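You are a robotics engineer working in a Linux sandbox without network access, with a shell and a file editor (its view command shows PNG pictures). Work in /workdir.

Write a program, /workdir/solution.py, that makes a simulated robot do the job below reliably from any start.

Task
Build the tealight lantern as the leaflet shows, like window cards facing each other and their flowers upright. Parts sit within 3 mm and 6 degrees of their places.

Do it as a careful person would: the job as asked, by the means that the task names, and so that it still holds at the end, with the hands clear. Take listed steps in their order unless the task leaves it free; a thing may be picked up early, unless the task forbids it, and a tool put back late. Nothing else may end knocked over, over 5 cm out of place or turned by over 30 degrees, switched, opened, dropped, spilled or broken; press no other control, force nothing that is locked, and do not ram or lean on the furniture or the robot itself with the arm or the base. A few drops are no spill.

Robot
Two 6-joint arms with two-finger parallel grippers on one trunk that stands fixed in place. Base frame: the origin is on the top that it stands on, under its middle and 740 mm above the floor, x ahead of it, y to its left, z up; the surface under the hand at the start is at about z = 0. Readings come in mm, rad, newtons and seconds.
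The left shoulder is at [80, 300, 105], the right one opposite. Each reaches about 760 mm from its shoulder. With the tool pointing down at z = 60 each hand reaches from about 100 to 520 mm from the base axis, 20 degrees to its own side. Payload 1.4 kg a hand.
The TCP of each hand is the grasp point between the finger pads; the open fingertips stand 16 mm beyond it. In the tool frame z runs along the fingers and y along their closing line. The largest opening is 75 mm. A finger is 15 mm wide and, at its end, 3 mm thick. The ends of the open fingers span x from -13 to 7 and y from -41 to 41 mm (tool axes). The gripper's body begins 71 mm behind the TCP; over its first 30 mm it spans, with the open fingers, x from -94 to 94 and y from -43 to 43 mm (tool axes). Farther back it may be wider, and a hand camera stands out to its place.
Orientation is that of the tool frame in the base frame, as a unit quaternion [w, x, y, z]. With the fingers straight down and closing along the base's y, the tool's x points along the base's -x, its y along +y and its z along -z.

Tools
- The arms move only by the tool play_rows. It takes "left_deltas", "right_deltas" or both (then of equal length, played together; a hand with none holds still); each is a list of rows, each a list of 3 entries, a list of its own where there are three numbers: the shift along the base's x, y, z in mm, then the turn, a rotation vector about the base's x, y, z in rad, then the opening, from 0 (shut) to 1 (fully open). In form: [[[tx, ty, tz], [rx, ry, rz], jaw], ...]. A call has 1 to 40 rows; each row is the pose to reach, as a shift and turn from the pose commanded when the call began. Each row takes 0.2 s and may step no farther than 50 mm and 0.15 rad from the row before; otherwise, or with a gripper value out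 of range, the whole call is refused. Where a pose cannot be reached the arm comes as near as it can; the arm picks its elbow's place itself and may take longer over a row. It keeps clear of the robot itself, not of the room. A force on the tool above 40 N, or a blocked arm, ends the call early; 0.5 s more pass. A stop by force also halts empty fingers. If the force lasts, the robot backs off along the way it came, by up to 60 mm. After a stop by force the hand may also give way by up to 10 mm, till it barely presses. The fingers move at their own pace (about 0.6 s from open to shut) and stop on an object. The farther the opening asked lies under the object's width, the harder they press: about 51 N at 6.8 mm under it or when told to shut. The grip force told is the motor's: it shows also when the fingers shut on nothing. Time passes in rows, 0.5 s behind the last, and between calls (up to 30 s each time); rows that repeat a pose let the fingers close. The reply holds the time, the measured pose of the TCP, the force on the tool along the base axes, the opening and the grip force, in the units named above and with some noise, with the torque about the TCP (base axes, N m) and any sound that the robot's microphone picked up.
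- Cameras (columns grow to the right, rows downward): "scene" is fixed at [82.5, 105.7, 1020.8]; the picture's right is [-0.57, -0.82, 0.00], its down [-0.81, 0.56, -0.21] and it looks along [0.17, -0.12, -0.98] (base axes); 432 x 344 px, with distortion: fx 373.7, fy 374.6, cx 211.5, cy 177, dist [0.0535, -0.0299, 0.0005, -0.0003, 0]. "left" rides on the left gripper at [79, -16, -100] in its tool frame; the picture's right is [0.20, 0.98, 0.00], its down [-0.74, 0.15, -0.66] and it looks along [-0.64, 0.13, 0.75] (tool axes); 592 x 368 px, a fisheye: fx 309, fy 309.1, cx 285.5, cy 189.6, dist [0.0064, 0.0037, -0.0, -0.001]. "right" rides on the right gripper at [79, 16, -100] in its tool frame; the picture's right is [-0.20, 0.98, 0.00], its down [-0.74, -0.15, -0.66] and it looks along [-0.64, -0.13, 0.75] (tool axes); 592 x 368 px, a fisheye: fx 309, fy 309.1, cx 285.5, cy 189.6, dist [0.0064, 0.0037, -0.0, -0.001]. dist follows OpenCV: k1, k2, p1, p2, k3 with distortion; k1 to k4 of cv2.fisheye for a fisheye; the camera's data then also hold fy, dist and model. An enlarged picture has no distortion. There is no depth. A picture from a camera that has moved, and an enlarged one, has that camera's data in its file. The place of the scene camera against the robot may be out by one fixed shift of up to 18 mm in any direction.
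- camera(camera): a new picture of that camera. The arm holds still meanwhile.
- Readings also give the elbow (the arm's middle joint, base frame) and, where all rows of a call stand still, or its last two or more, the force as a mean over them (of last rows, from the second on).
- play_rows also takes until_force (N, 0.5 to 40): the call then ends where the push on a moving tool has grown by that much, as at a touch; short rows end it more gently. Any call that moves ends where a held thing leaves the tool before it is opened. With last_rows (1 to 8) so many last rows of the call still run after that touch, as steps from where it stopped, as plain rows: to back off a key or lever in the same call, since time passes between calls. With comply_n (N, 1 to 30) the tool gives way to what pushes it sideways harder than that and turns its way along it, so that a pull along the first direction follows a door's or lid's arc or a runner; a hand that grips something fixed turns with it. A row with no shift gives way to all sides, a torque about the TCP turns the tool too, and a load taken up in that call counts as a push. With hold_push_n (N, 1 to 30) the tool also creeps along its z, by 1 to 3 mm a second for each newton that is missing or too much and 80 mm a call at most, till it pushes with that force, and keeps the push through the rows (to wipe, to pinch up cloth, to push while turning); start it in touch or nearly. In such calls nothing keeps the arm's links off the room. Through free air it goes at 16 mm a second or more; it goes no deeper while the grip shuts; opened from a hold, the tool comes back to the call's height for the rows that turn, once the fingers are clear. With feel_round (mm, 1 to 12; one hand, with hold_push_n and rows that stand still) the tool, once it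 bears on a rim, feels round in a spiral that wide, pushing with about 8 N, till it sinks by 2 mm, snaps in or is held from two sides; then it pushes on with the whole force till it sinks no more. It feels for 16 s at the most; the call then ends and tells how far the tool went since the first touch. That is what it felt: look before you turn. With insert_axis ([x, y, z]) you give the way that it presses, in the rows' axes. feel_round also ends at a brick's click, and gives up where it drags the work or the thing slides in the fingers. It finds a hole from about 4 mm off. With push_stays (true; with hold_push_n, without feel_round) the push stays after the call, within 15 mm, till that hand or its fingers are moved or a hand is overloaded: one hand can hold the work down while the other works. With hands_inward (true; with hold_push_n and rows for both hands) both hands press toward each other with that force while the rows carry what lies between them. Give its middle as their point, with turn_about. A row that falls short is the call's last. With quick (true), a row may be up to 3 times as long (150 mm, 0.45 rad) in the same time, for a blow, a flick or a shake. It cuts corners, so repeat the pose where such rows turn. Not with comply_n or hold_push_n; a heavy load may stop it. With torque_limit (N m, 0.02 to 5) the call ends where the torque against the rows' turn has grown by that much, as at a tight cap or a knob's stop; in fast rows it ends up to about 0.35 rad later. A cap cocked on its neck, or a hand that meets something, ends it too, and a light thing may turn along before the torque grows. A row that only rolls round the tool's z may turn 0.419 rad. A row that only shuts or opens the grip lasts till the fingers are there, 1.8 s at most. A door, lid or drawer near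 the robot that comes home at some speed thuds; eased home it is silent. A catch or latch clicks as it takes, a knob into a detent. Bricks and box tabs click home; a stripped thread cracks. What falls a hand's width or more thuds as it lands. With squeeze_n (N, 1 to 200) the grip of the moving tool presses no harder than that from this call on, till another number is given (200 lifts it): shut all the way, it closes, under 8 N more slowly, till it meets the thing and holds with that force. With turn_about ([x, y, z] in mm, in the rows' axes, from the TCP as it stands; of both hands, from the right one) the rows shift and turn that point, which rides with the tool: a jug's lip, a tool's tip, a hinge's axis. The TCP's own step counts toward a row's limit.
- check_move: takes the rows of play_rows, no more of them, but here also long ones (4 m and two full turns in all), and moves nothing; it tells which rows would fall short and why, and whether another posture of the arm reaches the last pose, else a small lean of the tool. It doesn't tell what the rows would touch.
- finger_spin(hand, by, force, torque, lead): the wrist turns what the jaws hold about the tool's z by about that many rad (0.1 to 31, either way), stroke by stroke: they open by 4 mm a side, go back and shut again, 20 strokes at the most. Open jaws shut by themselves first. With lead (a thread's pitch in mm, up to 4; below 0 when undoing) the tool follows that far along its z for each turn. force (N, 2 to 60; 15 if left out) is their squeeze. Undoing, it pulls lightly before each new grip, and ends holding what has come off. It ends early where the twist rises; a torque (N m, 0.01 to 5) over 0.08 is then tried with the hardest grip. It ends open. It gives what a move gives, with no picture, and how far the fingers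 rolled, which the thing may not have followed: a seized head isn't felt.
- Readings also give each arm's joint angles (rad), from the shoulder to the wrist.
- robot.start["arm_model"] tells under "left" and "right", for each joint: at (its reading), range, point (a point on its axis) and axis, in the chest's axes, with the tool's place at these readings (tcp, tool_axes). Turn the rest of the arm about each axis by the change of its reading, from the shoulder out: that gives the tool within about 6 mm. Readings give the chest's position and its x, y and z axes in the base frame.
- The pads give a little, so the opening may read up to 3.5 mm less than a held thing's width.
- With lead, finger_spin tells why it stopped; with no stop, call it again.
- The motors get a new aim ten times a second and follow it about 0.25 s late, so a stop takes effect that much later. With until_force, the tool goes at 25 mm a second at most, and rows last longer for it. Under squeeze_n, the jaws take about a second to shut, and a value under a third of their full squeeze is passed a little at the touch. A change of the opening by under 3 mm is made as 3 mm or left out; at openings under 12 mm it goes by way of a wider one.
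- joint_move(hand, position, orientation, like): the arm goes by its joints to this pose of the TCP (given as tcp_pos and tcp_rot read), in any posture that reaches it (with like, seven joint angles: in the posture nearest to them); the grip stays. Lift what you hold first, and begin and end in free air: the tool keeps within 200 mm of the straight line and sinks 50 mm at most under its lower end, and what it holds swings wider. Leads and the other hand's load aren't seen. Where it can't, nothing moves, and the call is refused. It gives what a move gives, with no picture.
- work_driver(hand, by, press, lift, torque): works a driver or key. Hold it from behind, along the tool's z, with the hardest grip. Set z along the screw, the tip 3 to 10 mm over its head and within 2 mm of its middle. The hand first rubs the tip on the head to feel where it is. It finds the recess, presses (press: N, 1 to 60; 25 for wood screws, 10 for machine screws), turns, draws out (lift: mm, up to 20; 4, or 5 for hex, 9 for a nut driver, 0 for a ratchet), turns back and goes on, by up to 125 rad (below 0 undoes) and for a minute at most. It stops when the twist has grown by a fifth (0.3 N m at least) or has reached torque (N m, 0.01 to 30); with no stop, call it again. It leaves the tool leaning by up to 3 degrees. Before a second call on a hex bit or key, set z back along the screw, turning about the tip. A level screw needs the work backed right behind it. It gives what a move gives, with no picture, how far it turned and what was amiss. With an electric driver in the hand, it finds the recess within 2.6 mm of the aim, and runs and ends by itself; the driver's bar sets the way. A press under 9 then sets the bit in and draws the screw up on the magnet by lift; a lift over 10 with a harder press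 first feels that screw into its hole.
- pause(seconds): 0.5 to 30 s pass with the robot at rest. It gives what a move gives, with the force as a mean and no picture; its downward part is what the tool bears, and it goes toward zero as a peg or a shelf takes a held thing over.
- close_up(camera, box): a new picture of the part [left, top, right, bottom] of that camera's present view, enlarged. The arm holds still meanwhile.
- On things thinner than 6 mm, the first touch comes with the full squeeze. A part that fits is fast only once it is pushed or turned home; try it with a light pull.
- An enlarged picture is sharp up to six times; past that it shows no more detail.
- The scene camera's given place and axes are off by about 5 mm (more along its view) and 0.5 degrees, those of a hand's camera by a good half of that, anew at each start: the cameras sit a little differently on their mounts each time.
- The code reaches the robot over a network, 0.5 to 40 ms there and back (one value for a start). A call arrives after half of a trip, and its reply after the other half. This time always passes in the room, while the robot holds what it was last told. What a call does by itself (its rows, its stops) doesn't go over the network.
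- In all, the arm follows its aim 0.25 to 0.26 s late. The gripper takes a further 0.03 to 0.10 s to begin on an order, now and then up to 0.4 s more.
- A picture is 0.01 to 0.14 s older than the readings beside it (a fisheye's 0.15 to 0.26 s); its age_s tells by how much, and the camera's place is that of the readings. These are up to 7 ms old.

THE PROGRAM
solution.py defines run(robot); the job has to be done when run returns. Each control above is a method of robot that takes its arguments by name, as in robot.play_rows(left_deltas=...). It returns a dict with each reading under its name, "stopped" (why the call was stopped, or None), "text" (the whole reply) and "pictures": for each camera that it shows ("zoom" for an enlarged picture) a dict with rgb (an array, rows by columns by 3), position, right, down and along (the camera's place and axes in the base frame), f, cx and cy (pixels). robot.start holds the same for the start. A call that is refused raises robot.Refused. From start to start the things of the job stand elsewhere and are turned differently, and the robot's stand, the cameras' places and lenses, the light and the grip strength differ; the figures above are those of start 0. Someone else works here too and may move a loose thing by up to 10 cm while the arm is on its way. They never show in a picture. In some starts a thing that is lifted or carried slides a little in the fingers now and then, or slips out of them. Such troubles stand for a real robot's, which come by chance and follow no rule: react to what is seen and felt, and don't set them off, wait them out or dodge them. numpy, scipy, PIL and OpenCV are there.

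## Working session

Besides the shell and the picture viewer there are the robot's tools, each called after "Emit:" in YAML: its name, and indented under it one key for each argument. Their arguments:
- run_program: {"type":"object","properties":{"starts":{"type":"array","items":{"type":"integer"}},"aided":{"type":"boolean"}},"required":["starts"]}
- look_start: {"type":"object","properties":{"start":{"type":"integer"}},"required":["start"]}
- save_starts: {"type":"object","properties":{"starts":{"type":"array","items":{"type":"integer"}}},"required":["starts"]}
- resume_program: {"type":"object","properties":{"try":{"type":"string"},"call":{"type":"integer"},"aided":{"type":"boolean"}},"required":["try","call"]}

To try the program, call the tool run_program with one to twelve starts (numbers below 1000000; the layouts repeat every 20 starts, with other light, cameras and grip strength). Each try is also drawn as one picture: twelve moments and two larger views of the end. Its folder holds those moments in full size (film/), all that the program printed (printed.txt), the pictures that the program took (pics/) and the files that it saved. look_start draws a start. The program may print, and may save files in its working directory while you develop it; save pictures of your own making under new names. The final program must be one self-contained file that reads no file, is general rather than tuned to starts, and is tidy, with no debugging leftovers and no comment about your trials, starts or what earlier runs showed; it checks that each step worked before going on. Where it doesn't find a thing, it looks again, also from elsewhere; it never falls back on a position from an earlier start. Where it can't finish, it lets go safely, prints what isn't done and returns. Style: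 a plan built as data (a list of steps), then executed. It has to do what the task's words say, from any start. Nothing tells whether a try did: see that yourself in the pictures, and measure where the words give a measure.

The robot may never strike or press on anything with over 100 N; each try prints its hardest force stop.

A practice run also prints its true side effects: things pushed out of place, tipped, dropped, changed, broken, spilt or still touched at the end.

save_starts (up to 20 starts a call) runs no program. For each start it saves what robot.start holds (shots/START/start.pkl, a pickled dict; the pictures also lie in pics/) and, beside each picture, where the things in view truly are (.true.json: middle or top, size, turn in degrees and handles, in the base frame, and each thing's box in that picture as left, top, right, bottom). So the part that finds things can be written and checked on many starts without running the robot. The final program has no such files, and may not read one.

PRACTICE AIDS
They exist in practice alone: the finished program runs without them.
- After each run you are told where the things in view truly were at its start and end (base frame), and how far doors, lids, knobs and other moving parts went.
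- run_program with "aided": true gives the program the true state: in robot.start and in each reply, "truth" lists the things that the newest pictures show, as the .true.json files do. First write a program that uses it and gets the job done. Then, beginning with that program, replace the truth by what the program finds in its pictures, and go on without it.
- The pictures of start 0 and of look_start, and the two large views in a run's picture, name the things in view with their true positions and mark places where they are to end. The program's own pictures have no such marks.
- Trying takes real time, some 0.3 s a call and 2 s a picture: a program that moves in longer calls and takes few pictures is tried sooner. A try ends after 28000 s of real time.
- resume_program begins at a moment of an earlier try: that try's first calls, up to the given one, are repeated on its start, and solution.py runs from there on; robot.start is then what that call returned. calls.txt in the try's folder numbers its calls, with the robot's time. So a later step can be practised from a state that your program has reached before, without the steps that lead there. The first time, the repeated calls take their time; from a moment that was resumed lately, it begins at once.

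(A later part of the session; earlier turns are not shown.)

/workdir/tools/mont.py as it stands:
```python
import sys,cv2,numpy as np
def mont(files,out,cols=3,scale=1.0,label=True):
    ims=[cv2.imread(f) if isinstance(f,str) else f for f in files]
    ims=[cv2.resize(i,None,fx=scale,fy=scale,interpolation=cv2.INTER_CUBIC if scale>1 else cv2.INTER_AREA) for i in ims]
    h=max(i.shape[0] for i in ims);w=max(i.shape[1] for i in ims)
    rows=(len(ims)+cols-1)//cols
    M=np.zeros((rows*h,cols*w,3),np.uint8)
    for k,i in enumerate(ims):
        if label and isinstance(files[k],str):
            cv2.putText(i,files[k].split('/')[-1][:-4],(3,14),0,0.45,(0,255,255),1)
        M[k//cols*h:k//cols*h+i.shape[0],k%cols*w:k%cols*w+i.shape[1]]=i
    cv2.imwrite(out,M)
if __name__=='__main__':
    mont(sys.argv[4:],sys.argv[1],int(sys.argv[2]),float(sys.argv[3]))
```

Emit:
run_program:
  starts: [117,131,132,133,134,135,136,138]
  aided: true

```text
start 117: the program ran to its end; ended at 945 s after 553 calls; force stops 0; side effects: none; picture: runs/019_start117/film.png
truly, at the start (base frame, mm): lantern base middle [261.0, 35.0, 18.0], turned -89.0 degrees; frosted holder middle [371.0, -148.0, 21.0], turned 36.0 degrees; cherry tealight middle [373.0, -26.0, 17.0], turned 129.0 degrees; grooved post middle [220.0, 174.0, 70.0], turned -89.0 degrees; grooved post middle [300.0, 175.0, 70.0], turned -89.0 degrees; grooved post middle [222.0, -106.0, 70.0], turned -89.0 degrees; grooved post middle [302.0, -105.0, 70.0], turned -89.0 degrees; tulip window card middle [194.0, 289.0, 57.0], turned -89.0 degrees; tulip window card middle [199.0, -221.0, 57.0], turned -89.0 degrees; daisy window card middle [259.0, 290.0, 57.0], turned -89.0 degrees;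 daisy window card middle [264.0, -220.0, 57.0], turned -89.0 degrees; square frame middle [382.0, 366.0, 15.0], turned -37.0 degrees; lantern roof middle [425.0, -278.0, 39.0], turned -109.0 degrees; leaflet middle [577.0, 126.0, 133.0], turned -90.0 degrees; blue project board middle [296.0, 35.0, 11.0], turned -89.0 degrees
truly, at the end (base frame, mm): lantern base middle [261.0, 35.0, 18.0], turned -89.0 degrees; grooved post middle [218.0, 77.0, 76.0], turned -179.0 degrees; grooved post middle [302.0, 77.0, 76.0], turned -89.0 degrees; grooved post middle [219.0, -8.0, 76.0], turned -89.0 degrees; tulip window card middle [219.0, 34.0, 75.0], turned -90.0 degrees; daisy window card middle [260.0, 77.0, 75.0], turned 1.0 degrees; square frame middle [261.0, 35.0, 130.0], turned -89.0 degrees; lantern roof middle [262.0, 35.0, 159.0], turned -89.0 degrees; leaflet middle [577.0, 126.0, 133.0], turned -90.0 degrees; blue project board middle [296.0, 35.0, 11.0], turned -89.0 degrees
holder: 0.7 mm from its place on the base
tealight: 1.6 mm from its place on the holder
tealight: 1.7 mm from its place on the base
post: 0.2 mm from its place on the base
post: 0.4 mm from its place on the base
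post: 1.6 mm from its place on the base
post: 0.6 mm from its place on the base
tulip card: 0.3 mm from its place on the base
tulip card: 0.9 mm from its place on the base
daisy card: 0.7 mm from its place on the base
daisy card: 1.3 mm from its place on the base
frame: 0.5 mm from its place on the base
roof: 0.3 mm from its place on the frame
The lantern is built.

start 131: the program ran to its end; ended at 1291 s after 755 calls; force stops 0; side effects: none; picture: runs/019_start131/film.png
truly, at the start (base frame, mm): lantern base middle [313.0, 100.0, 18.0], turned -92.0 degrees; frosted holder middle [467.0, -29.0, 21.0], turned -165.0 degrees; cherry tealight middle [462.0, 77.0, 17.0], turned -10.0 degrees; grooved post middle [277.0, 242.0, 70.0], turned -92.0 degrees; grooved post middle [357.0, 239.0, 70.0], turned -92.0 degrees; grooved post middle [269.0, -38.0, 70.0], turned -92.0 degrees; grooved post middle [349.0, -41.0, 70.0], turned -92.0 degrees; tulip window card middle [256.0, 357.0, 57.0], turned -92.0 degrees; tulip window card middle [241.0, -153.0, 57.0], turned -92.0 degrees; daisy window card middle [321.0, 355.0, 57.0], turned -92.0 degrees; daisy window card middle [306.0, -155.0, 57.0], turned -92.0 degrees; square frame middle [407.0, 336.0, 15.0], turned 109.0 degrees; lantern roof middle [424.0, -189.0, 39.0], turned -98.0 degrees; blue project board middle [348.0, 99.0, 11.0], turned -92.0 degrees; leaflet middle [635.0, 49.0, 133.0], turned -90.0 degrees
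truly, at the end (base frame, mm): lantern base middle [313.0, 100.0, 18.0], turned -92.0 degrees; grooved post middle [272.0, 144.0, 76.0], turned -92.0 degrees; grooved post middle [356.0, 141.0, 76.0], turned -92.0 degrees; grooved post middle [269.0, 60.0, 76.0], turned -92.0 degrees; grooved post middle [354.0, 57.0, 76.0], turned -4.0 degrees; tulip window card middle [355.0, 100.0, 75.0], turned 89.0 degrees; tulip window card middle [270.0, 102.0, 75.0], turned -92.0 degrees; daisy window card middle [314.0, 143.0, 75.0], turned 178.0 degrees; daisy window card middle [311.0, 59.0, 75.0], turned -1.0 degrees; square frame middle [410.0, 267.0, 22.0], turned 103.0 degrees; lantern roof middle [424.0, -189.0, 39.0], turned -98.0 degrees; blue project board middle [348.0, 99.0, 11.0], turned -92.0 degrees; leaflet middle [635.0, 49.0, 133.0], turned -90.0 degrees
holder: 1.5 mm from its place on the base
tealight: 1.4 mm from its place on the holder
tealight: 1.1 mm from its place on the base
post: 2.1 mm from its place on the base
post: 1.0 mm from its place on the base
post: 0.4 mm from its place on the base
post: 0.5 mm from its place on the base
tulip card: 0.3 mm from its place on the base
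tulip card: 1.1 mm from its place on the base
daisy card: 0.8 mm from its place on the base
daisy card: 0.8 mm from its place on the base
Stopped: the frame does not stay in its place. Not in place: frame, roof.

start 132: the program ran to its end; ended at 1017 s after 597 calls; force stops 0; side effects: none; picture: runs/019_start132/film.png
truly, at the start (base frame, mm): lantern base middle [268.0, 47.0, 18.0], turned -90.0 degrees; frosted holder middle [416.0, 54.0, 21.0], turned -81.0 degrees; cherry tealight middle [390.0, -77.0, 17.0], turned 58.0 degrees; grooved post middle [229.0, 187.0, 70.0], turned -90.0 degrees; grooved post middle [309.0, 187.0, 70.0], turned -90.0 degrees; grooved post middle [228.0, -93.0, 70.0], turned -90.0 degrees; grooved post middle [308.0, -93.0, 70.0], turned -90.0 degrees; tulip window card middle [205.0, 302.0, 57.0], turned -90.0 degrees; tulip window card middle [203.0, -208.0, 57.0], turned -90.0 degrees; daisy window card middle [270.0, 302.0, 57.0], turned -90.0 degrees; daisy window card middle [268.0, -208.0, 57.0], turned -90.0 degrees; square frame middle [399.0, 271.0, 15.0], turned -90.0 degrees; lantern roof middle [391.0, -246.0, 39.0], turned -3.0 degrees; blue project board middle [303.0, 47.0, 11.0], turned -90.0 degrees; leaflet middle [580.0, 48.0, 133.0], turned -90.0 degrees
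truly, at the end (base frame, mm): lantern base middle [268.0, 47.0, 18.0], turned -90.0 degrees; grooved post middle [226.0, 89.0, 76.0], turned 180.0 degrees; grooved post middle [310.0, 89.0, 76.0], turned -91.0 degrees; grooved post middle [226.0, 5.0, 76.0], turned -90.0 degrees; grooved post middle [310.0, 5.0, 76.0], turned 0.0 degrees; tulip window card middle [226.0, 48.0, 75.0], turned 90.0 degrees; daisy window card middle [268.0, 89.0, 75.0], turned 180.0 degrees; square frame middle [269.0, 47.0, 130.0], turned 179.0 degrees; lantern roof middle [268.0, 46.0, 159.0], turned 89.0 degrees; blue project board middle [303.0, 47.0, 11.0], turned -90.0 degrees; leaflet middle [580.0, 48.0, 133.0], turned -90.0 degrees
holder: 1.2 mm from its place on the base
tealight: 1.4 mm from its place on the holder
tealight: 1.7 mm from its place on the base
post: 0.3 mm from its place on the base
post: 0.6 mm from its place on the base
post: 0.4 mm from its place on the base
post: 1.5 mm from its place on the base
tulip card: 0.5 mm from its place on the base
tulip card: 1.2 mm from its place on the base
daisy card: 0.6 mm from its place on the base
daisy card: 1.7 mm from its place on the base
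frame: 0.4 mm from its place on the base
roof: 1.0 mm from its place on the frame
The lantern is built.

start 133: the program ran to its end; ended at 802 s after 496 calls; force stops 0; side effects: none; picture: runs/019_start133/film.png
truly, at the start (base frame, mm): lantern base middle [309.0, -96.0, 18.0], turned -90.0 degrees; frosted holder middle [416.0, -55.0, 21.0], turned 177.0 degrees; cherry tealight middle [418.0, -201.0, 17.0], turned 157.0 degrees; grooved post middle [270.0, 45.0, 70.0], turned -90.0 degrees; grooved post middle [350.0, 44.0, 70.0], turned -90.0 degrees; grooved post middle [268.0, -235.0, 70.0], turned -90.0 degrees; grooved post middle [348.0, -236.0, 70.0], turned -90.0 degrees; tulip window card middle [247.0, 160.0, 57.0], turned -90.0 degrees; tulip window card middle [243.0, -350.0, 57.0], turned -90.0 degrees; daisy window card middle [312.0, 159.0, 57.0], turned -90.0 degrees; daisy window card middle [308.0, -351.0, 57.0], turned -90.0 degrees; square frame middle [444.0, 186.0, 15.0], turned 72.0 degrees; lantern roof middle [480.0, -401.0, 39.0], turned 33.0 degrees; blue project board middle [344.0, -96.0, 11.0], turned -90.0 degrees; leaflet middle [625.0, -30.0, 133.0], turned -90.0 degrees
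truly, at the end (base frame, mm): lantern base middle [309.0, -96.0, 18.0], turned -90.0 degrees; grooved post middle [268.0, -53.0, 76.0], turned -90.0 degrees; grooved post middle [352.0, -54.0, 76.0], turned 180.0 degrees; grooved post middle [267.0, -137.0, 76.0], turned -90.0 degrees; grooved post middle [351.0, -138.0, 76.0], turned -91.0 degrees; tulip window card middle [267.0, -96.0, 75.0], turned -91.0 degrees; tulip window card middle [352.0, -95.0, 75.0], turned 89.0 degrees; daisy window card middle [309.0, -54.0, 75.0], turned 179.0 degrees; daisy window card middle [308.0, -138.0, 75.0], turned 0.0 degrees; square frame middle [309.0, -96.0, 131.0], turned 90.0 degrees; lantern roof middle [479.0, -400.0, 39.0], turned 33.0 degrees; blue project board middle [344.0, -96.0, 11.0], turned -90.0 degrees; leaflet middle [625.0, -30.0, 133.0], turned -90.0 degrees
holder: 0.9 mm from its place on the base
tealight: 2.8 mm from its place on the holder
tealight: 1.9 mm from its place on the base
post: 0.2 mm from its place on the base
post: 0.5 mm from its place on the base
post: 2.0 mm from its place on the base
post: 0.5 mm from its place on the base
tulip card: 0.2 mm from its place on the base
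tulip card: 1.2 mm from its place on the base
daisy card: 0.2 mm from its place on the base
daisy card: 0.9 mm from its place on the base
frame: 0.4 mm from its place on the base
Stopped: test. Not in place: roof.

start 134: the program ran to its end; ended at 947 s after 660 calls; force stops 0; side effects: none; picture: runs/019_start134/film.png
truly, at the start (base frame, mm): lantern base middle [307.0, -49.0, 18.0], turned -91.0 degrees; frosted holder middle [474.0, 65.0, 21.0], turned -126.0 degrees; cherry tealight middle [481.0, -65.0, 17.0], turned 83.0 degrees; grooved post middle [271.0, 92.0, 70.0], turned -91.0 degrees; grooved post middle [351.0, 90.0, 70.0], turned -91.0 degrees; grooved post middle [264.0, -188.0, 70.0], turned -91.0 degrees; grooved post middle [344.0, -189.0, 70.0], turned -91.0 degrees; tulip window card middle [249.0, 208.0, 57.0], turned -91.0 degrees; tulip window card middle [237.0, -302.0, 57.0], turned -91.0 degrees; daisy window card middle [314.0, 206.0, 57.0], turned -91.0 degrees; daisy window card middle [302.0, -304.0, 57.0], turned -91.0 degrees; square frame middle [419.0, 261.0, 15.0], turned 73.0 degrees; lantern roof middle [405.0, -336.0, 39.0], turned -55.0 degrees; blue project board middle [342.0, -49.0, 11.0], turned -91.0 degrees; leaflet middle [634.0, -50.0, 133.0], turned -90.0 degrees
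truly, at the end (base frame, mm): lantern base middle [308.0, -49.0, 18.0], turned -91.0 degrees; frosted holder middle [308.0, -48.0, 36.0], turned 171.0 degrees; cherry tealight middle [307.0, -49.0, 36.0], turned 85.0 degrees; grooved post middle [266.0, -5.0, 76.0], turned 179.0 degrees; grooved post middle [350.0, -7.0, 76.0], turned -92.0 degrees; grooved post middle [264.0, -90.0, 76.0], turned -1.0 degrees; grooved post middle [348.0, -92.0, 76.0], turned -91.0 degrees; tulip window card middle [350.0, -49.0, 75.0], turned -91.0 degrees; tulip window card middle [265.0, -48.0, 75.0], turned -92.0 degrees; daisy window card middle [306.0, -91.0, 75.0], turned 178.0 degrees; square frame middle [307.0, -48.0, 131.0], turned 89.0 degrees; lantern roof middle [404.0, -335.0, 39.0], turned -55.0 degrees; blue project board middle [342.0, -49.0, 11.0], turned -91.0 degrees; leaflet middle [634.0, -50.0, 133.0], turned -90.0 degrees
holder: 0.9 mm from its place on the base
tealight: 2.6 mm from its place on the holder
tealight: 1.5 mm from its place on the base
post: 0.3 mm from its place on the base
post: 0.4 mm from its place on the base
post: 0.4 mm from its place on the base
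post: 0.6 mm from its place on the base
tulip card: 0.1 mm from its place on the base
tulip card: 0.6 mm from its place on the base
daisy card: 0.7 mm from its place on the base
daisy card: 0.6 mm from its place on the base
frame: 1.1 mm from its place on the base
Stopped: test. Not in place: roof.

start 135: the program ran to its end; ended at 657 s after 400 calls; force stops 0; side effects: none; picture: runs/019_start135/film.png
truly, at the start (base frame, mm): lantern base middle [274.0, -44.0, 18.0], turned -90.0 degrees; frosted holder middle [411.0, -36.0, 21.0], turned 98.0 degrees; cherry tealight middle [386.0, -227.0, 17.0], turned 111.0 degrees; grooved post middle [234.0, 96.0, 70.0], turned -90.0 degrees; grooved post middle [314.0, 96.0, 70.0], turned -90.0 degrees; grooved post middle [234.0, -184.0, 70.0], turned -90.0 degrees; grooved post middle [314.0, -184.0, 70.0], turned -90.0 degrees; tulip window card middle [209.0, 211.0, 57.0], turned -90.0 degrees; tulip window card middle [210.0, -299.0, 57.0], turned -90.0 degrees; daisy window card middle [274.0, 211.0, 57.0], turned -90.0 degrees; daisy window card middle [275.0, -299.0, 57.0], turned -90.0 degrees; square frame middle [403.0, 181.0, 15.0], turned -90.0 degrees; lantern roof middle [391.0, -366.0, 39.0], turned -134.0 degrees; blue project board middle [309.0, -44.0, 11.0], turned -90.0 degrees; leaflet middle [584.0, -50.0, 133.0], turned -90.0 degrees
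truly, at the end (base frame, mm): lantern base middle [274.0, -44.0, 18.0], turned -90.0 degrees; frosted holder middle [273.0, -44.0, 36.0], turned 179.0 degrees; cherry tealight middle [274.0, -45.0, 36.0], turned -149.0 degrees; grooved post middle [232.0, -2.0, 76.0], turned -90.0 degrees; grooved post middle [316.0, -2.0, 76.0], turned 178.0 degrees; grooved post middle [232.0, -86.0, 76.0], turned 0.0 degrees; grooved post middle [316.0, -86.0, 76.0], turned -90.0 degrees; tulip window card middle [315.0, -45.0, 75.0], turned -90.0 degrees; tulip window card middle [232.0, -45.0, 75.0], turned -90.0 degrees; daisy window card middle [273.0, 211.0, 57.0], turned -90.0 degrees; daisy window card middle [279.0, -299.0, 57.0], turned -90.0 degrees; square frame middle [403.0, 181.0, 15.0], turned -90.0 degrees; lantern roof middle [391.0, -366.0, 39.0], turned -134.0 degrees; blue project board middle [309.0, -44.0, 11.0], turned -90.0 degrees; leaflet middle [584.0, -50.0, 133.0], turned -90.0 degrees
holder: 1.0 mm from its place on the base
tealight: 2.9 mm from its place on the holder
tealight: 1.6 mm from its place on the base
post: 0.3 mm from its place on the base
post: 1.0 mm from its place on the base
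post: 0.4 mm from its place on the base
post: 0.5 mm from its place on the base
tulip card: 0.3 mm from its place on the base
tulip card: 0.4 mm from its place on the base
Stopped: a daisy card has fallen over. Not in place: daisy card, daisy card, frame, roof.

start 136: the program ran to its end; ended at 906 s after 541 calls; force stops 0; side effects: none; picture: runs/019_start136/film.png
truly, at the start (base frame, mm): lantern base middle [272.0, 46.0, 18.0], turned -90.0 degrees; frosted holder middle [384.0, 44.0, 21.0], turned 18.0 degrees; cherry tealight middle [367.0, -62.0, 17.0], turned 54.0 degrees; grooved post middle [233.0, 186.0, 70.0], turned -90.0 degrees; grooved post middle [313.0, 186.0, 70.0], turned -90.0 degrees; grooved post middle [311.0, -94.0, 70.0], turned -90.0 degrees; tulip window card middle [209.0, 301.0, 57.0], turned -90.0 degrees; tulip window card middle [206.0, -209.0, 57.0], turned -90.0 degrees; daisy window card middle [274.0, 301.0, 57.0], turned -90.0 degrees; daisy window card middle [271.0, -209.0, 57.0], turned -90.0 degrees; square frame middle [390.0, 292.0, 15.0], turned -117.0 degrees; lantern roof middle [386.0, -254.0, 39.0], turned 109.0 degrees; blue project board middle [307.0, 46.0, 11.0], turned -90.0 degrees; leaflet middle [584.0, 58.0, 133.0], turned -91.0 degrees; black project board middle [479.0, 50.0, -216.0], turned -90.0 degrees
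truly, at the end (base frame, mm): lantern base middle [272.0, 46.0, 18.0], turned -90.0 degrees; grooved post middle [230.0, 88.0, 76.0], turned 180.0 degrees; grooved post middle [314.0, 88.0, 76.0], turned -91.0 degrees; grooved post middle [230.0, 4.0, 76.0], turned -90.0 degrees; grooved post middle [314.0, 3.0, 76.0], turned -1.0 degrees; tulip window card middle [230.0, 46.0, 75.0], turned -90.0 degrees; daisy window card middle [272.0, 88.0, 75.0], turned 0.0 degrees; daisy window card middle [271.0, 3.0, 75.0], turned 180.0 degrees; square frame middle [272.0, 46.0, 131.0], turned 180.0 degrees; lantern roof middle [384.0, -254.0, 39.0], turned 110.0 degrees; blue project board middle [307.0, 46.0, 11.0], turned -90.0 degrees; leaflet middle [584.0, 58.0, 133.0], turned -91.0 degrees
holder: 1.0 mm from its place on the base
tealight: 0.1 mm from its place on the holder
tealight: 0.8 mm from its place on the base
post: 1.5 mm from its place on the base
post: 0.4 mm from its place on the base
post: 0.5 mm from its place on the base
post: 1.4 mm from its place on the base
tulip card: 0.2 mm from its place on the base
tulip card: 1.0 mm from its place on the base
daisy card: 0.6 mm from its place on the base
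daisy card: 0.9 mm from its place on the base
frame: 0.3 mm from its place on the base
Stopped: test. Not in place: roof.

start 138: the program ran to its end; ended at 966 s after 571 calls; force stops 0; side effects: none; picture: runs/019_start138/film.png
truly, at the start (base frame, mm): lantern base middle [260.0, -33.0, 18.0], turned -89.0 degrees; frosted holder middle [425.0, 104.0, 21.0], turned 82.0 degrees; cherry tealight middle [410.0, -177.0, 17.0], turned -163.0 degrees; grooved post middle [218.0, 107.0, 70.0], turned -89.0 degrees; grooved post middle [298.0, 108.0, 70.0], turned -89.0 degrees; grooved post middle [222.0, -173.0, 70.0], turned -89.0 degrees; grooved post middle [302.0, -172.0, 70.0], turned -89.0 degrees; tulip window card middle [192.0, 221.0, 57.0], turned -89.0 degrees; tulip window card middle [199.0, -289.0, 57.0], turned -89.0 degrees; daisy window card middle [257.0, 222.0, 57.0], turned -89.0 degrees; daisy window card middle [264.0, -288.0, 57.0], turned -89.0 degrees; square frame middle [404.0, 276.0, 15.0], turned -115.0 degrees; lantern roof middle [361.0, -297.0, 39.0], turned -30.0 degrees; blue project board middle [295.0, -32.0, 11.0], turned -89.0 degrees; leaflet middle [579.0, -36.0, 133.0], turned -90.0 degrees
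truly, at the end (base frame, mm): lantern base middle [260.0, -33.0, 18.0], turned -89.0 degrees; grooved post middle [217.0, 9.0, 76.0], turned -89.0 degrees; grooved post middle [302.0, 10.0, 76.0], turned -179.0 degrees; grooved post middle [218.0, -76.0, 76.0], turned 1.0 degrees; grooved post middle [303.0, -75.0, 76.0], turned -89.0 degrees; tulip window card middle [191.0, 221.0, 57.0], turned -89.0 degrees; tulip window card middle [218.0, -34.0, 75.0], turned -89.0 degrees; daisy window card middle [259.0, 9.0, 75.0], turned 1.0 degrees; daisy window card middle [260.0, -76.0, 75.0], turned -179.0 degrees; square frame middle [260.0, -33.0, 130.0], turned -179.0 degrees; lantern roof middle [261.0, -33.0, 159.0], turned 1.0 degrees; blue project board middle [295.0, -32.0, 11.0], turned -89.0 degrees; leaflet middle [579.0, -36.0, 133.0], turned -90.0 degrees
holder: 1.4 mm from its place on the base
tealight: 2.5 mm from its place on the holder
tealight: 2.2 mm from its place on the base
post: 0.3 mm from its place on the base
post: 0.4 mm from its place on the base
post: 0.5 mm from its place on the base
post: 1.8 mm from its place on the base
tulip card: 0.5 mm from its place on the base
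tulip card: 1.8 mm from its place on the base
daisy card: 0.1 mm from its place on the base
daisy card: 1.6 mm from its place on the base
frame: 0.5 mm from its place on the base
roof: 0.7 mm from its place on the frame
The lantern is built.
```

```bash
cd /workdir && for s in 138 135; do echo == $s; grep -E '! set |!.*card|done (tul|dai)|grasp (tul|dai)|setback|slipped' runs/019_start$s/dev.txt | cut -c1-200; done; echo == 131;  grep -E '! set |frame|slipped' runs/019_start131/dev.txt | cut -c1-200 | head -30
```

```text
== 138
0 0s   ! set {'holder': 'base', 'tealight': 'alarm', 'post': 'alarm', 'tulip card': 'miss', 'daisy card': 'gate', 'frame': 'alarm', 'roof': 'gate'}
141 254s   ! setback the post does not sit in its place
285 472s grasp tulip card left merit 4.7 lean 35
293 488s   ! slipped
297 493s done tulip card [0. 0. 0. 0. 0. 0.] 0.0
301 504s done tulip card [0. 0. 0. 0. 0. 0.] 0.19947655750020507
304 514s done tulip card [   4.15    1.71   -0.93   56.03   23.26 -128.45] 0.593634755833649
306 514s   ! setback the tulip card does not sit in its place
308 518s grasp tulip card right merit 17.2 lean 30
315 531s grasp tulip card right merit 15.5 lean 30
327 546s   ! slipped
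331 550s done tulip card [0. 0. 0. 0. 0. 0.] 0.28126549937636036
334 557s done tulip card [0. 0. 0. 0. 0. 0.] 0.18710934454938508
337 565s done tulip card [-0.16  0.22  0.45  5.11  1.79 -9.85] 0.7133156493032926
337 565s grasp tulip card left merit -2.2 lean 45
377 630s done tulip card [ 0.8  -1.67 -0.05 -4.28 -0.13 -0.86] 0.9207322221605391
377 630s grasp daisy card left merit 7.4 lean 40
408 684s   ! inject daisy card 120.0
410 687s   ! slipped
414 691s done daisy card [ 0.04 -0.05  0.05  0.43  1.45 -6.29] 0.6067420668411582
414 691s grasp daisy card right merit 8.7 lean 30
452 751s done daisy card [  1.47   0.36   0.42  -0.72 -24.81  -2.62] 1.0
496 834s   ! setback the frame does not sit in its place
== 135
0 0s   ! set {'holder': 'base', 'tealight': 'alarm', 'post': 'gate', 'tulip card': 'trouble', 'daisy card': 'miss', 'frame': 'alarm', 'roof': 'quit'}
222 382s grasp tulip card left merit 4.2 lean 35
256 435s   ! setback test
281 470s   ! setback the tulip card does not go home
327 522s done tulip card [-0.25  0.08  0.03  1.1  -4.87  0.4 ] 0.9837101693536942
327 522s grasp tulip card left merit -2.8 lean 50
369 588s done tulip card [ 0.01 -0.15  0.37 -0.35 -0.6   4.28] 0.785680685739791
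369 588s grasp daisy card left merit 6.8 lean 40
377 608s   ! slipped
381 612s done daisy card [0. 0. 0. 0. 0. 0.] 0.04381406248635175
384 618s done daisy card [0. 0. 0. 0. 0. 0.] 4.2729837967371694e-10
387 628s done daisy card [0. 0. 0. 0. 0. 0.] 0.20001754820982692
390 628s done daisy card [  -0.37   -1.08    0.33    0.25 -119.51   -2.88] 0.954045290919842
393 638s done daisy card [ 0.  0.  0.  0.  0. -0.] 0.2553400804420078
396 647s done daisy card [  -1.25   -0.34   -0.34    2.69 -105.03   -6.8 ] 0.9568218056773623
396 647s   ! setback a daisy card has fallen over
== 131
0 0s   ! set {'holder': 'base', 'tealight': 'back', 'post': 'back', 'tulip card': 'gate', 'daisy card': 'back', 'frame': 'gate', 'roof': 'alarm'}
379 589s   ! slipped
536 817s grasp frame left merit 7.1 lean 10
550 846s   ! slipped
554 850s done frame [0. 0. 0. 0. 0. 0.] 0.19044943359086736
557 857s done frame [0. 0. 0. 0. 0. 0.] 0.22844889632413037
560 865s done frame [0. 0. 0. 0. 0. 0.] 0.3034137915233036
563 865s done frame [ 0.  0.  0.  0.  0. -0.] 0.0874159263626007
566 872s done frame [0. 0. 0. 0. 0. 0.] 0.05733657743190567
570 884s done frame [0. 0. 0. 0. 0. 0.] 0.06788649783177708
572 889s   ! setback the frame does not sit in its place
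574 892s grasp frame left merit 11.1 lean 10
576 896s grasp frame left merit 10.7 lean 10
583 911s grasp frame left merit 10.6 lean 10
590 927s grasp frame left merit 10.6 lean 10
597 944s grasp frame left merit 10.6 lean 10
604 960s   ! setback the frame does not stay in its place
606 963s grasp frame left merit 10.6 lean 10
613 978s grasp frame left merit 10.5 lean 10
620 994s grasp frame left merit 10.6 lean 10
627 1010s grasp frame left merit 10.6 lean 10
634 1026s grasp frame left merit 10.5 lean 10
641 1042s   ! setback the frame does not stay in its place
643 1045s grasp frame left merit 10.6 lean 10
650 1059s grasp frame left merit 10.6 lean 10
657 1074s grasp frame left merit 10.6 lean 10
664 1091s grasp frame left merit 10.6 lean 10
671 1107s grasp frame left merit 10.5 lean 10
678 1124s   ! setback the frame does not stay in its place
680 1127s grasp frame left merit 10.6 lean 10
```

View /workdir/runs/019_start138/film.png

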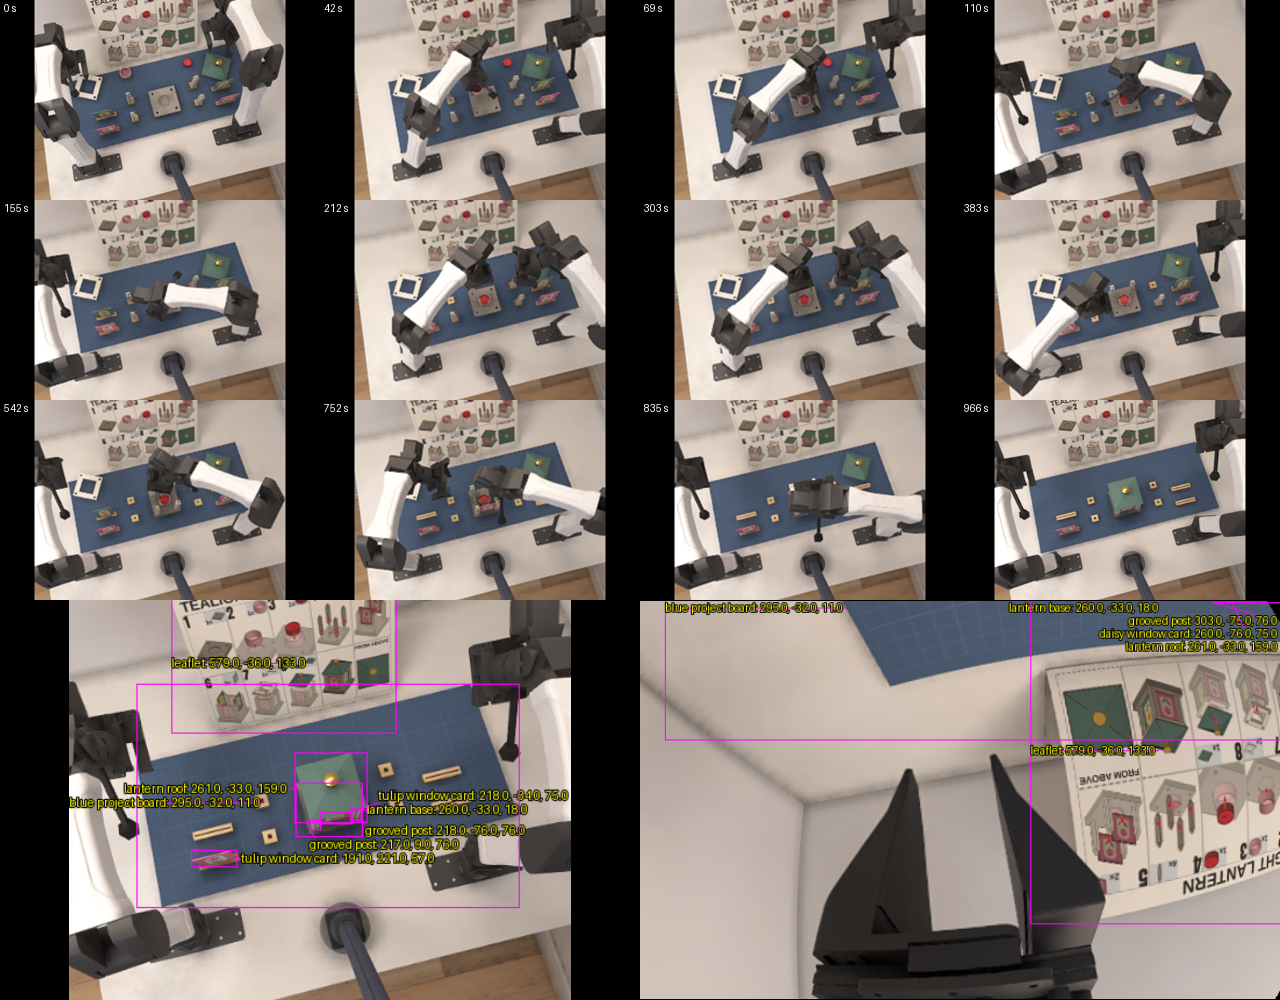

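```bash
cd /workdir && awk '$1>=536 && $1<=584' runs/019_start131/dev.txt | cut -c1-190; sed -n '545,553p' runs/019_start131/calls.txt | cut -c1-300; ls runs/019_start138/o30[0-9].jpg runs/019_start138/o33*.jpg
```

```text
536 817s   look r boa:99 fra:96 pos:54 pos:74 *pos:95 *pos:96 dai:68 tul:87 tul:91 *dai:98
536 817s     off [ 0.7   0.17  0.3  -1.1   1.04  2.29] sd [0.61 0.11 0.11 1.46 1.51 1.41]
536 817s done daisy card [ 0.7   0.17  0.3  -1.1   1.04  2.29] 0.9889280935514668
536 817s grasp frame left merit 7.1 lean 10
539 830s   look l bas:97 boa:91 *fra:99 pos:87 pos:71 dai:100
541 832s   look l bas:95 boa:95 *fra:99 pos:93 pos:88
541 832s   close 31.5 [ 4.55  0.67 29.99]
543 835s   look l bas:96 boa:95 *fra:95 pos:91
543 835s   close 0.7 [0.46 0.25 1.55]
545 836s   look l bas:98 boa:96 *fra:95 pos:93
545 836s   close 0.2 [0.55 0.4  0.65]
546 838s   opening 20.0 56.8
548 843s   look l bas:92 boa:92 *fra:99 pos:76 pos:88 pos:78 dai:100
548 843s   held [ 0.63 -0.15 -0.52 -0.28  2.19 -1.13] 20.0 0.9905085854973643
549 845s   ! play_rows stopped in row 6 (left hand): the held thing left the tool; the commanded pose is now the measured one [('heard', 'thud'), ('stopped in row 6 (left hand)', 'the held t
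550 846s   ! slipped
554 850s   look l *bas:93 boa:95 *fra:19 roo:86 *pos:98 *pos:93 *pos:92 dai:99
554 850s     off [0. 0. 0. 0. 0. 0.] sd [ 0.7  0.7  0.5 10.  10.  20. ]
554 850s done frame [0. 0. 0. 0. 0. 0.] 0.19044943359086736
556 857s   look l bas:85 boa:88 fra:19 roo:86 pos:67 pos:90 pos:84 pos:69 tul:96
557 857s   look l *bas:75 boa:99 *fra:22 roo:85 *pos:78 *pos:95 *pos:93 *pos:85 dai:85 tul:98
557 857s     off [0. 0. 0. 0. 0. 0.] sd [ 0.7  0.7  0.5 10.  10.  20. ]
557 857s done frame [0. 0. 0. 0. 0. 0.] 0.22844889632413037
559 865s   look l bas:75 boa:86 fra:35 roo:96 pos:47 pos:90 pos:29 dai:6
560 865s   look l *bas:80 boa:91 *fra:30 *pos:73 *pos:64 *pos:98 *pos:74 tul:91 dai:25
560 865s     off [0. 0. 0. 0. 0. 0.] sd [ 0.7  0.7  0.5 10.  10.  20. ]
560 865s done frame [0. 0. 0. 0. 0. 0.] 0.3034137915233036
561 865s   look l *bas:80 boa:91 *fra:36 *pos:73 *pos:97 *pos:80 tul:65 tul:95 dai:31
561 865s     off [0. 0. 4. 0. 0. 0.] sd [ 3.  3.  4. 50. 50. 50.]
562 865s   look r *bas:100 boa:100 roo:90
562 865s     off [ 0. -0.  4.  0.  0.  0.] sd [ 3.  3.  4. 50. 50. 50.]
563 865s   look l *boa:94 *fra:8 pos:82 dai:87 tul:100
563 865s     off [ 0.  0.  0.  0.  0. -0.] sd [ 0.7  0.7  0.5 10.  10.  20. ]
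563 865s done frame [ 0.  0.  0.  0.  0. -0.] 0.0874159263626007
565 872s   look l boa:86 fra:5
566 872s   look l *boa:90 *fra:5
566 872s     off [0. 0. 0. 0. 0. 0.] sd [ 0.7  0.7  0.5 10.  10.  20. ]
566 872s done frame [0. 0. 0. 0. 0. 0.] 0.05733657743190567
569 884s   look l bas:90 boa:85 fra:14 roo:82 pos:79 dai:92
570 884s   look l bas:97 *boa:78 *fra:6 roo:85 pos:71 dai:100
570 884s     off [0. 0. 0. 0. 0. 0.] sd [ 0.7  0.7  0.5 10.  10.  20. ]
570 884s done frame [0. 0. 0. 0. 0. 0.] 0.06788649783177708
572 889s   look l bas:100 boa:91 roo:71 pos:81
572 889s   ! setback the frame does not sit in its place
574 892s grasp frame left merit 11.1 lean 10
576 896s   look l bas:95 boa:96 *fra:61 pos:78 pos:62 dai:87 tul:60
576 896s grasp frame left merit 10.7 lean 10
578 901s   look l bas:96 boa:96 *fra:61 pos:73 pos:67 dai:99 tul:57
580 903s   look l bas:97 boa:95 *fra:53 pos:63 pos:82 dai:98
583 911s   look l bas:94 boa:85 roo:81 pos:84 pos:100 pos:85 dai:74 tul:90
583 911s grasp frame left merit 10.6 lean 10
545 836.1 s camera
546 838.3 s play_rows
547 842.9 s play_rows
548 842.9 s camera
549 845.4 s play_rows
550 846.1 s joint_move
551 847.0 s play_rows
552 848.1 s play_rows
553 850.3 s play_rows
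runs/019_start138/o300.jpg
runs/019_start138/o301.jpg
runs/019_start138/o303.jpg
runs/019_start138/o304.jpg
runs/019_start138/o305.jpg
runs/019_start138/o306.jpg
runs/019_start138/o331.jpg
runs/019_start138/o333.jpg
runs/019_start138/o334.jpg
runs/019_start138/o336.jpg
runs/019_start138/o337.jpg
```

```bash
cd /workdir && python3 tools/mont.py /tmp/m.png 3 0.7 runs/019_start138/o304.jpg runs/019_start138/o305.jpg runs/019_start138/o337.jpg runs/019_start131/o549.jpg runs/019_start131/o576.jpg runs/019_start131/o578.jpg; ls runs/019_start131/o5[4-8]*
```

```text
runs/019_start131/o541.jpg
runs/019_start131/o543.jpg
runs/019_start131/o545.jpg
runs/019_start131/o548.jpg
runs/019_start131/o554.jpg
runs/019_start131/o556.jpg
runs/019_start131/o557.jpg
runs/019_start131/o559.jpg
runs/019_start131/o560.jpg
runs/019_start131/o561.jpg
runs/019_start131/o562.jpg
runs/019_start131/o563.jpg
runs/019_start131/o565.jpg
runs/019_start131/o566.jpg
runs/019_start131/o569.jpg
runs/019_start131/o570.jpg
runs/019_start131/o572.jpg
runs/019_start131/o576.jpg
runs/019_start131/o578.jpg
runs/019_start131/o580.jpg
runs/019_start131/o583.jpg
runs/019_start131/o585.jpg
runs/019_start131/o587.jpg[ WARN:0@0.026] global loadsave.cpp:275 findDecoder imread_('runs/019_start131/o549.jpg'): can't open/read file: check file path/integrity
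Traceback (most recent call last):
  File "/workdir/tools/mont.py", line 14, in <module>
    mont(sys.argv[4:],sys.argv[1],int(sys.argv[2]),float(sys.argv[3]))
    ~~~~^^^^^^^^^^^^^^^^^^^^^^^^^^^^^^^^^^^^^^^^^^^^^^^^^^^^^^^^^^^^^^
  File "/workdir/tools/mont.py", line 4, in mont
    ims=[cv2.resize(i,None,fx=scale,fy=scale,interpolation=cv2.INTER_CUBIC if scale>1 else cv2.INTER_AREA) for i in ims]
         ~~~~~~~~~~^^^^^^^^^^^^^^^^^^^^^^^^^^^^^^^^^^^^^^^^^^^^^^^^^^^^^^^^^^^^^^^^^^^^^^^^^^^^^^^^^^^^^^^
cv2.error: OpenCV(4.12.0) /io/opencv/modules/imgproc/src/resize.cpp:4208: error: (-215:Assertion failed) !ssize.empty() in function 'resize'
```

```bash
cd /workdir && python3 tools/mont.py /tmp/m.png 3 0.75 runs/019_start138/o304.jpg runs/019_start138/o305.jpg runs/019_start138/o337.jpg runs/019_start131/o548.jpg runs/019_start131/o576.jpg runs/019_start131/o580.jpg; grep -h "left the tool" runs/0*/dev.txt | cut -c1-120; grep -l "left the tool" runs/0*/dev.txt; grep -B6 -A12 '^379 589s   ! slipped' runs/019_start131/dev.txt | cut -c1-200
```

```text
549 845s   ! play_rows stopped in row 6 (left hand): the held thing left the tool; the commanded pose is now the measure
runs/019_start131/dev.txt
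375 584s     off [ 0.1   0.86 99.1   2.94 -0.15 10.86] sd [0.08 0.27 0.15 1.22 0.59 0.81]
375 584s   aim gap 3.1 [-0.3  -0.73 -4.33] [-7.21 -8.1 ]
377 586s   look l boa:95 roo:89 *pos:91 *tul:92 dai:39
377 586s     off [ 0.49  1.1  89.01 16.31 25.08 11.09] sd [0.08 0.26 0.15 1.19 0.57 0.78]
377 586s   sunk 6.992340337641224 [-0.3, 0.7, -0.7]
377 586s   ! inject tulip card 117.0
379 589s   ! slipped
383 593s   look l boa:96 roo:91 *pos:90
383 593s     off [0. 0. 0. 0. 0. 0.] sd [ 0.7  0.7  0.5 10.  10.  20. ]
383 593s done tulip card [0. 0. 0. 0. 0. 0.] 0.0
386 601s   look l bas:81 boa:93 hol:91 tea:61 roo:90 pos:83 pos:83 pos:74 pos:78 tul:63 tul:24 dai:58
387 601s   look l *bas:91 boa:98 hol:92 tea:85 *pos:88 pos:88 *pos:86 *tul:94
387 601s     off [ 0.23  0.07 -0.08 -0.48 -0.5   5.16] sd [0.19 0.54 0.38 9.21 2.2  1.86]
387 601s done tulip card [ 0.23  0.07 -0.08 -0.48 -0.5   5.16] 0.9476372235482785
387 601s grasp tulip card left merit 4.9 lean 30
389 607s   look l boa:96 roo:91 *tul:99 dai:50
391 609s   look l boa:98 roo:89 *tul:84 dai:56
391 609s   close 15.3 [ 8.34 -0.66 14.06]
393 611s   look l boa:98 roo:86 *tul:86 dai:62
```

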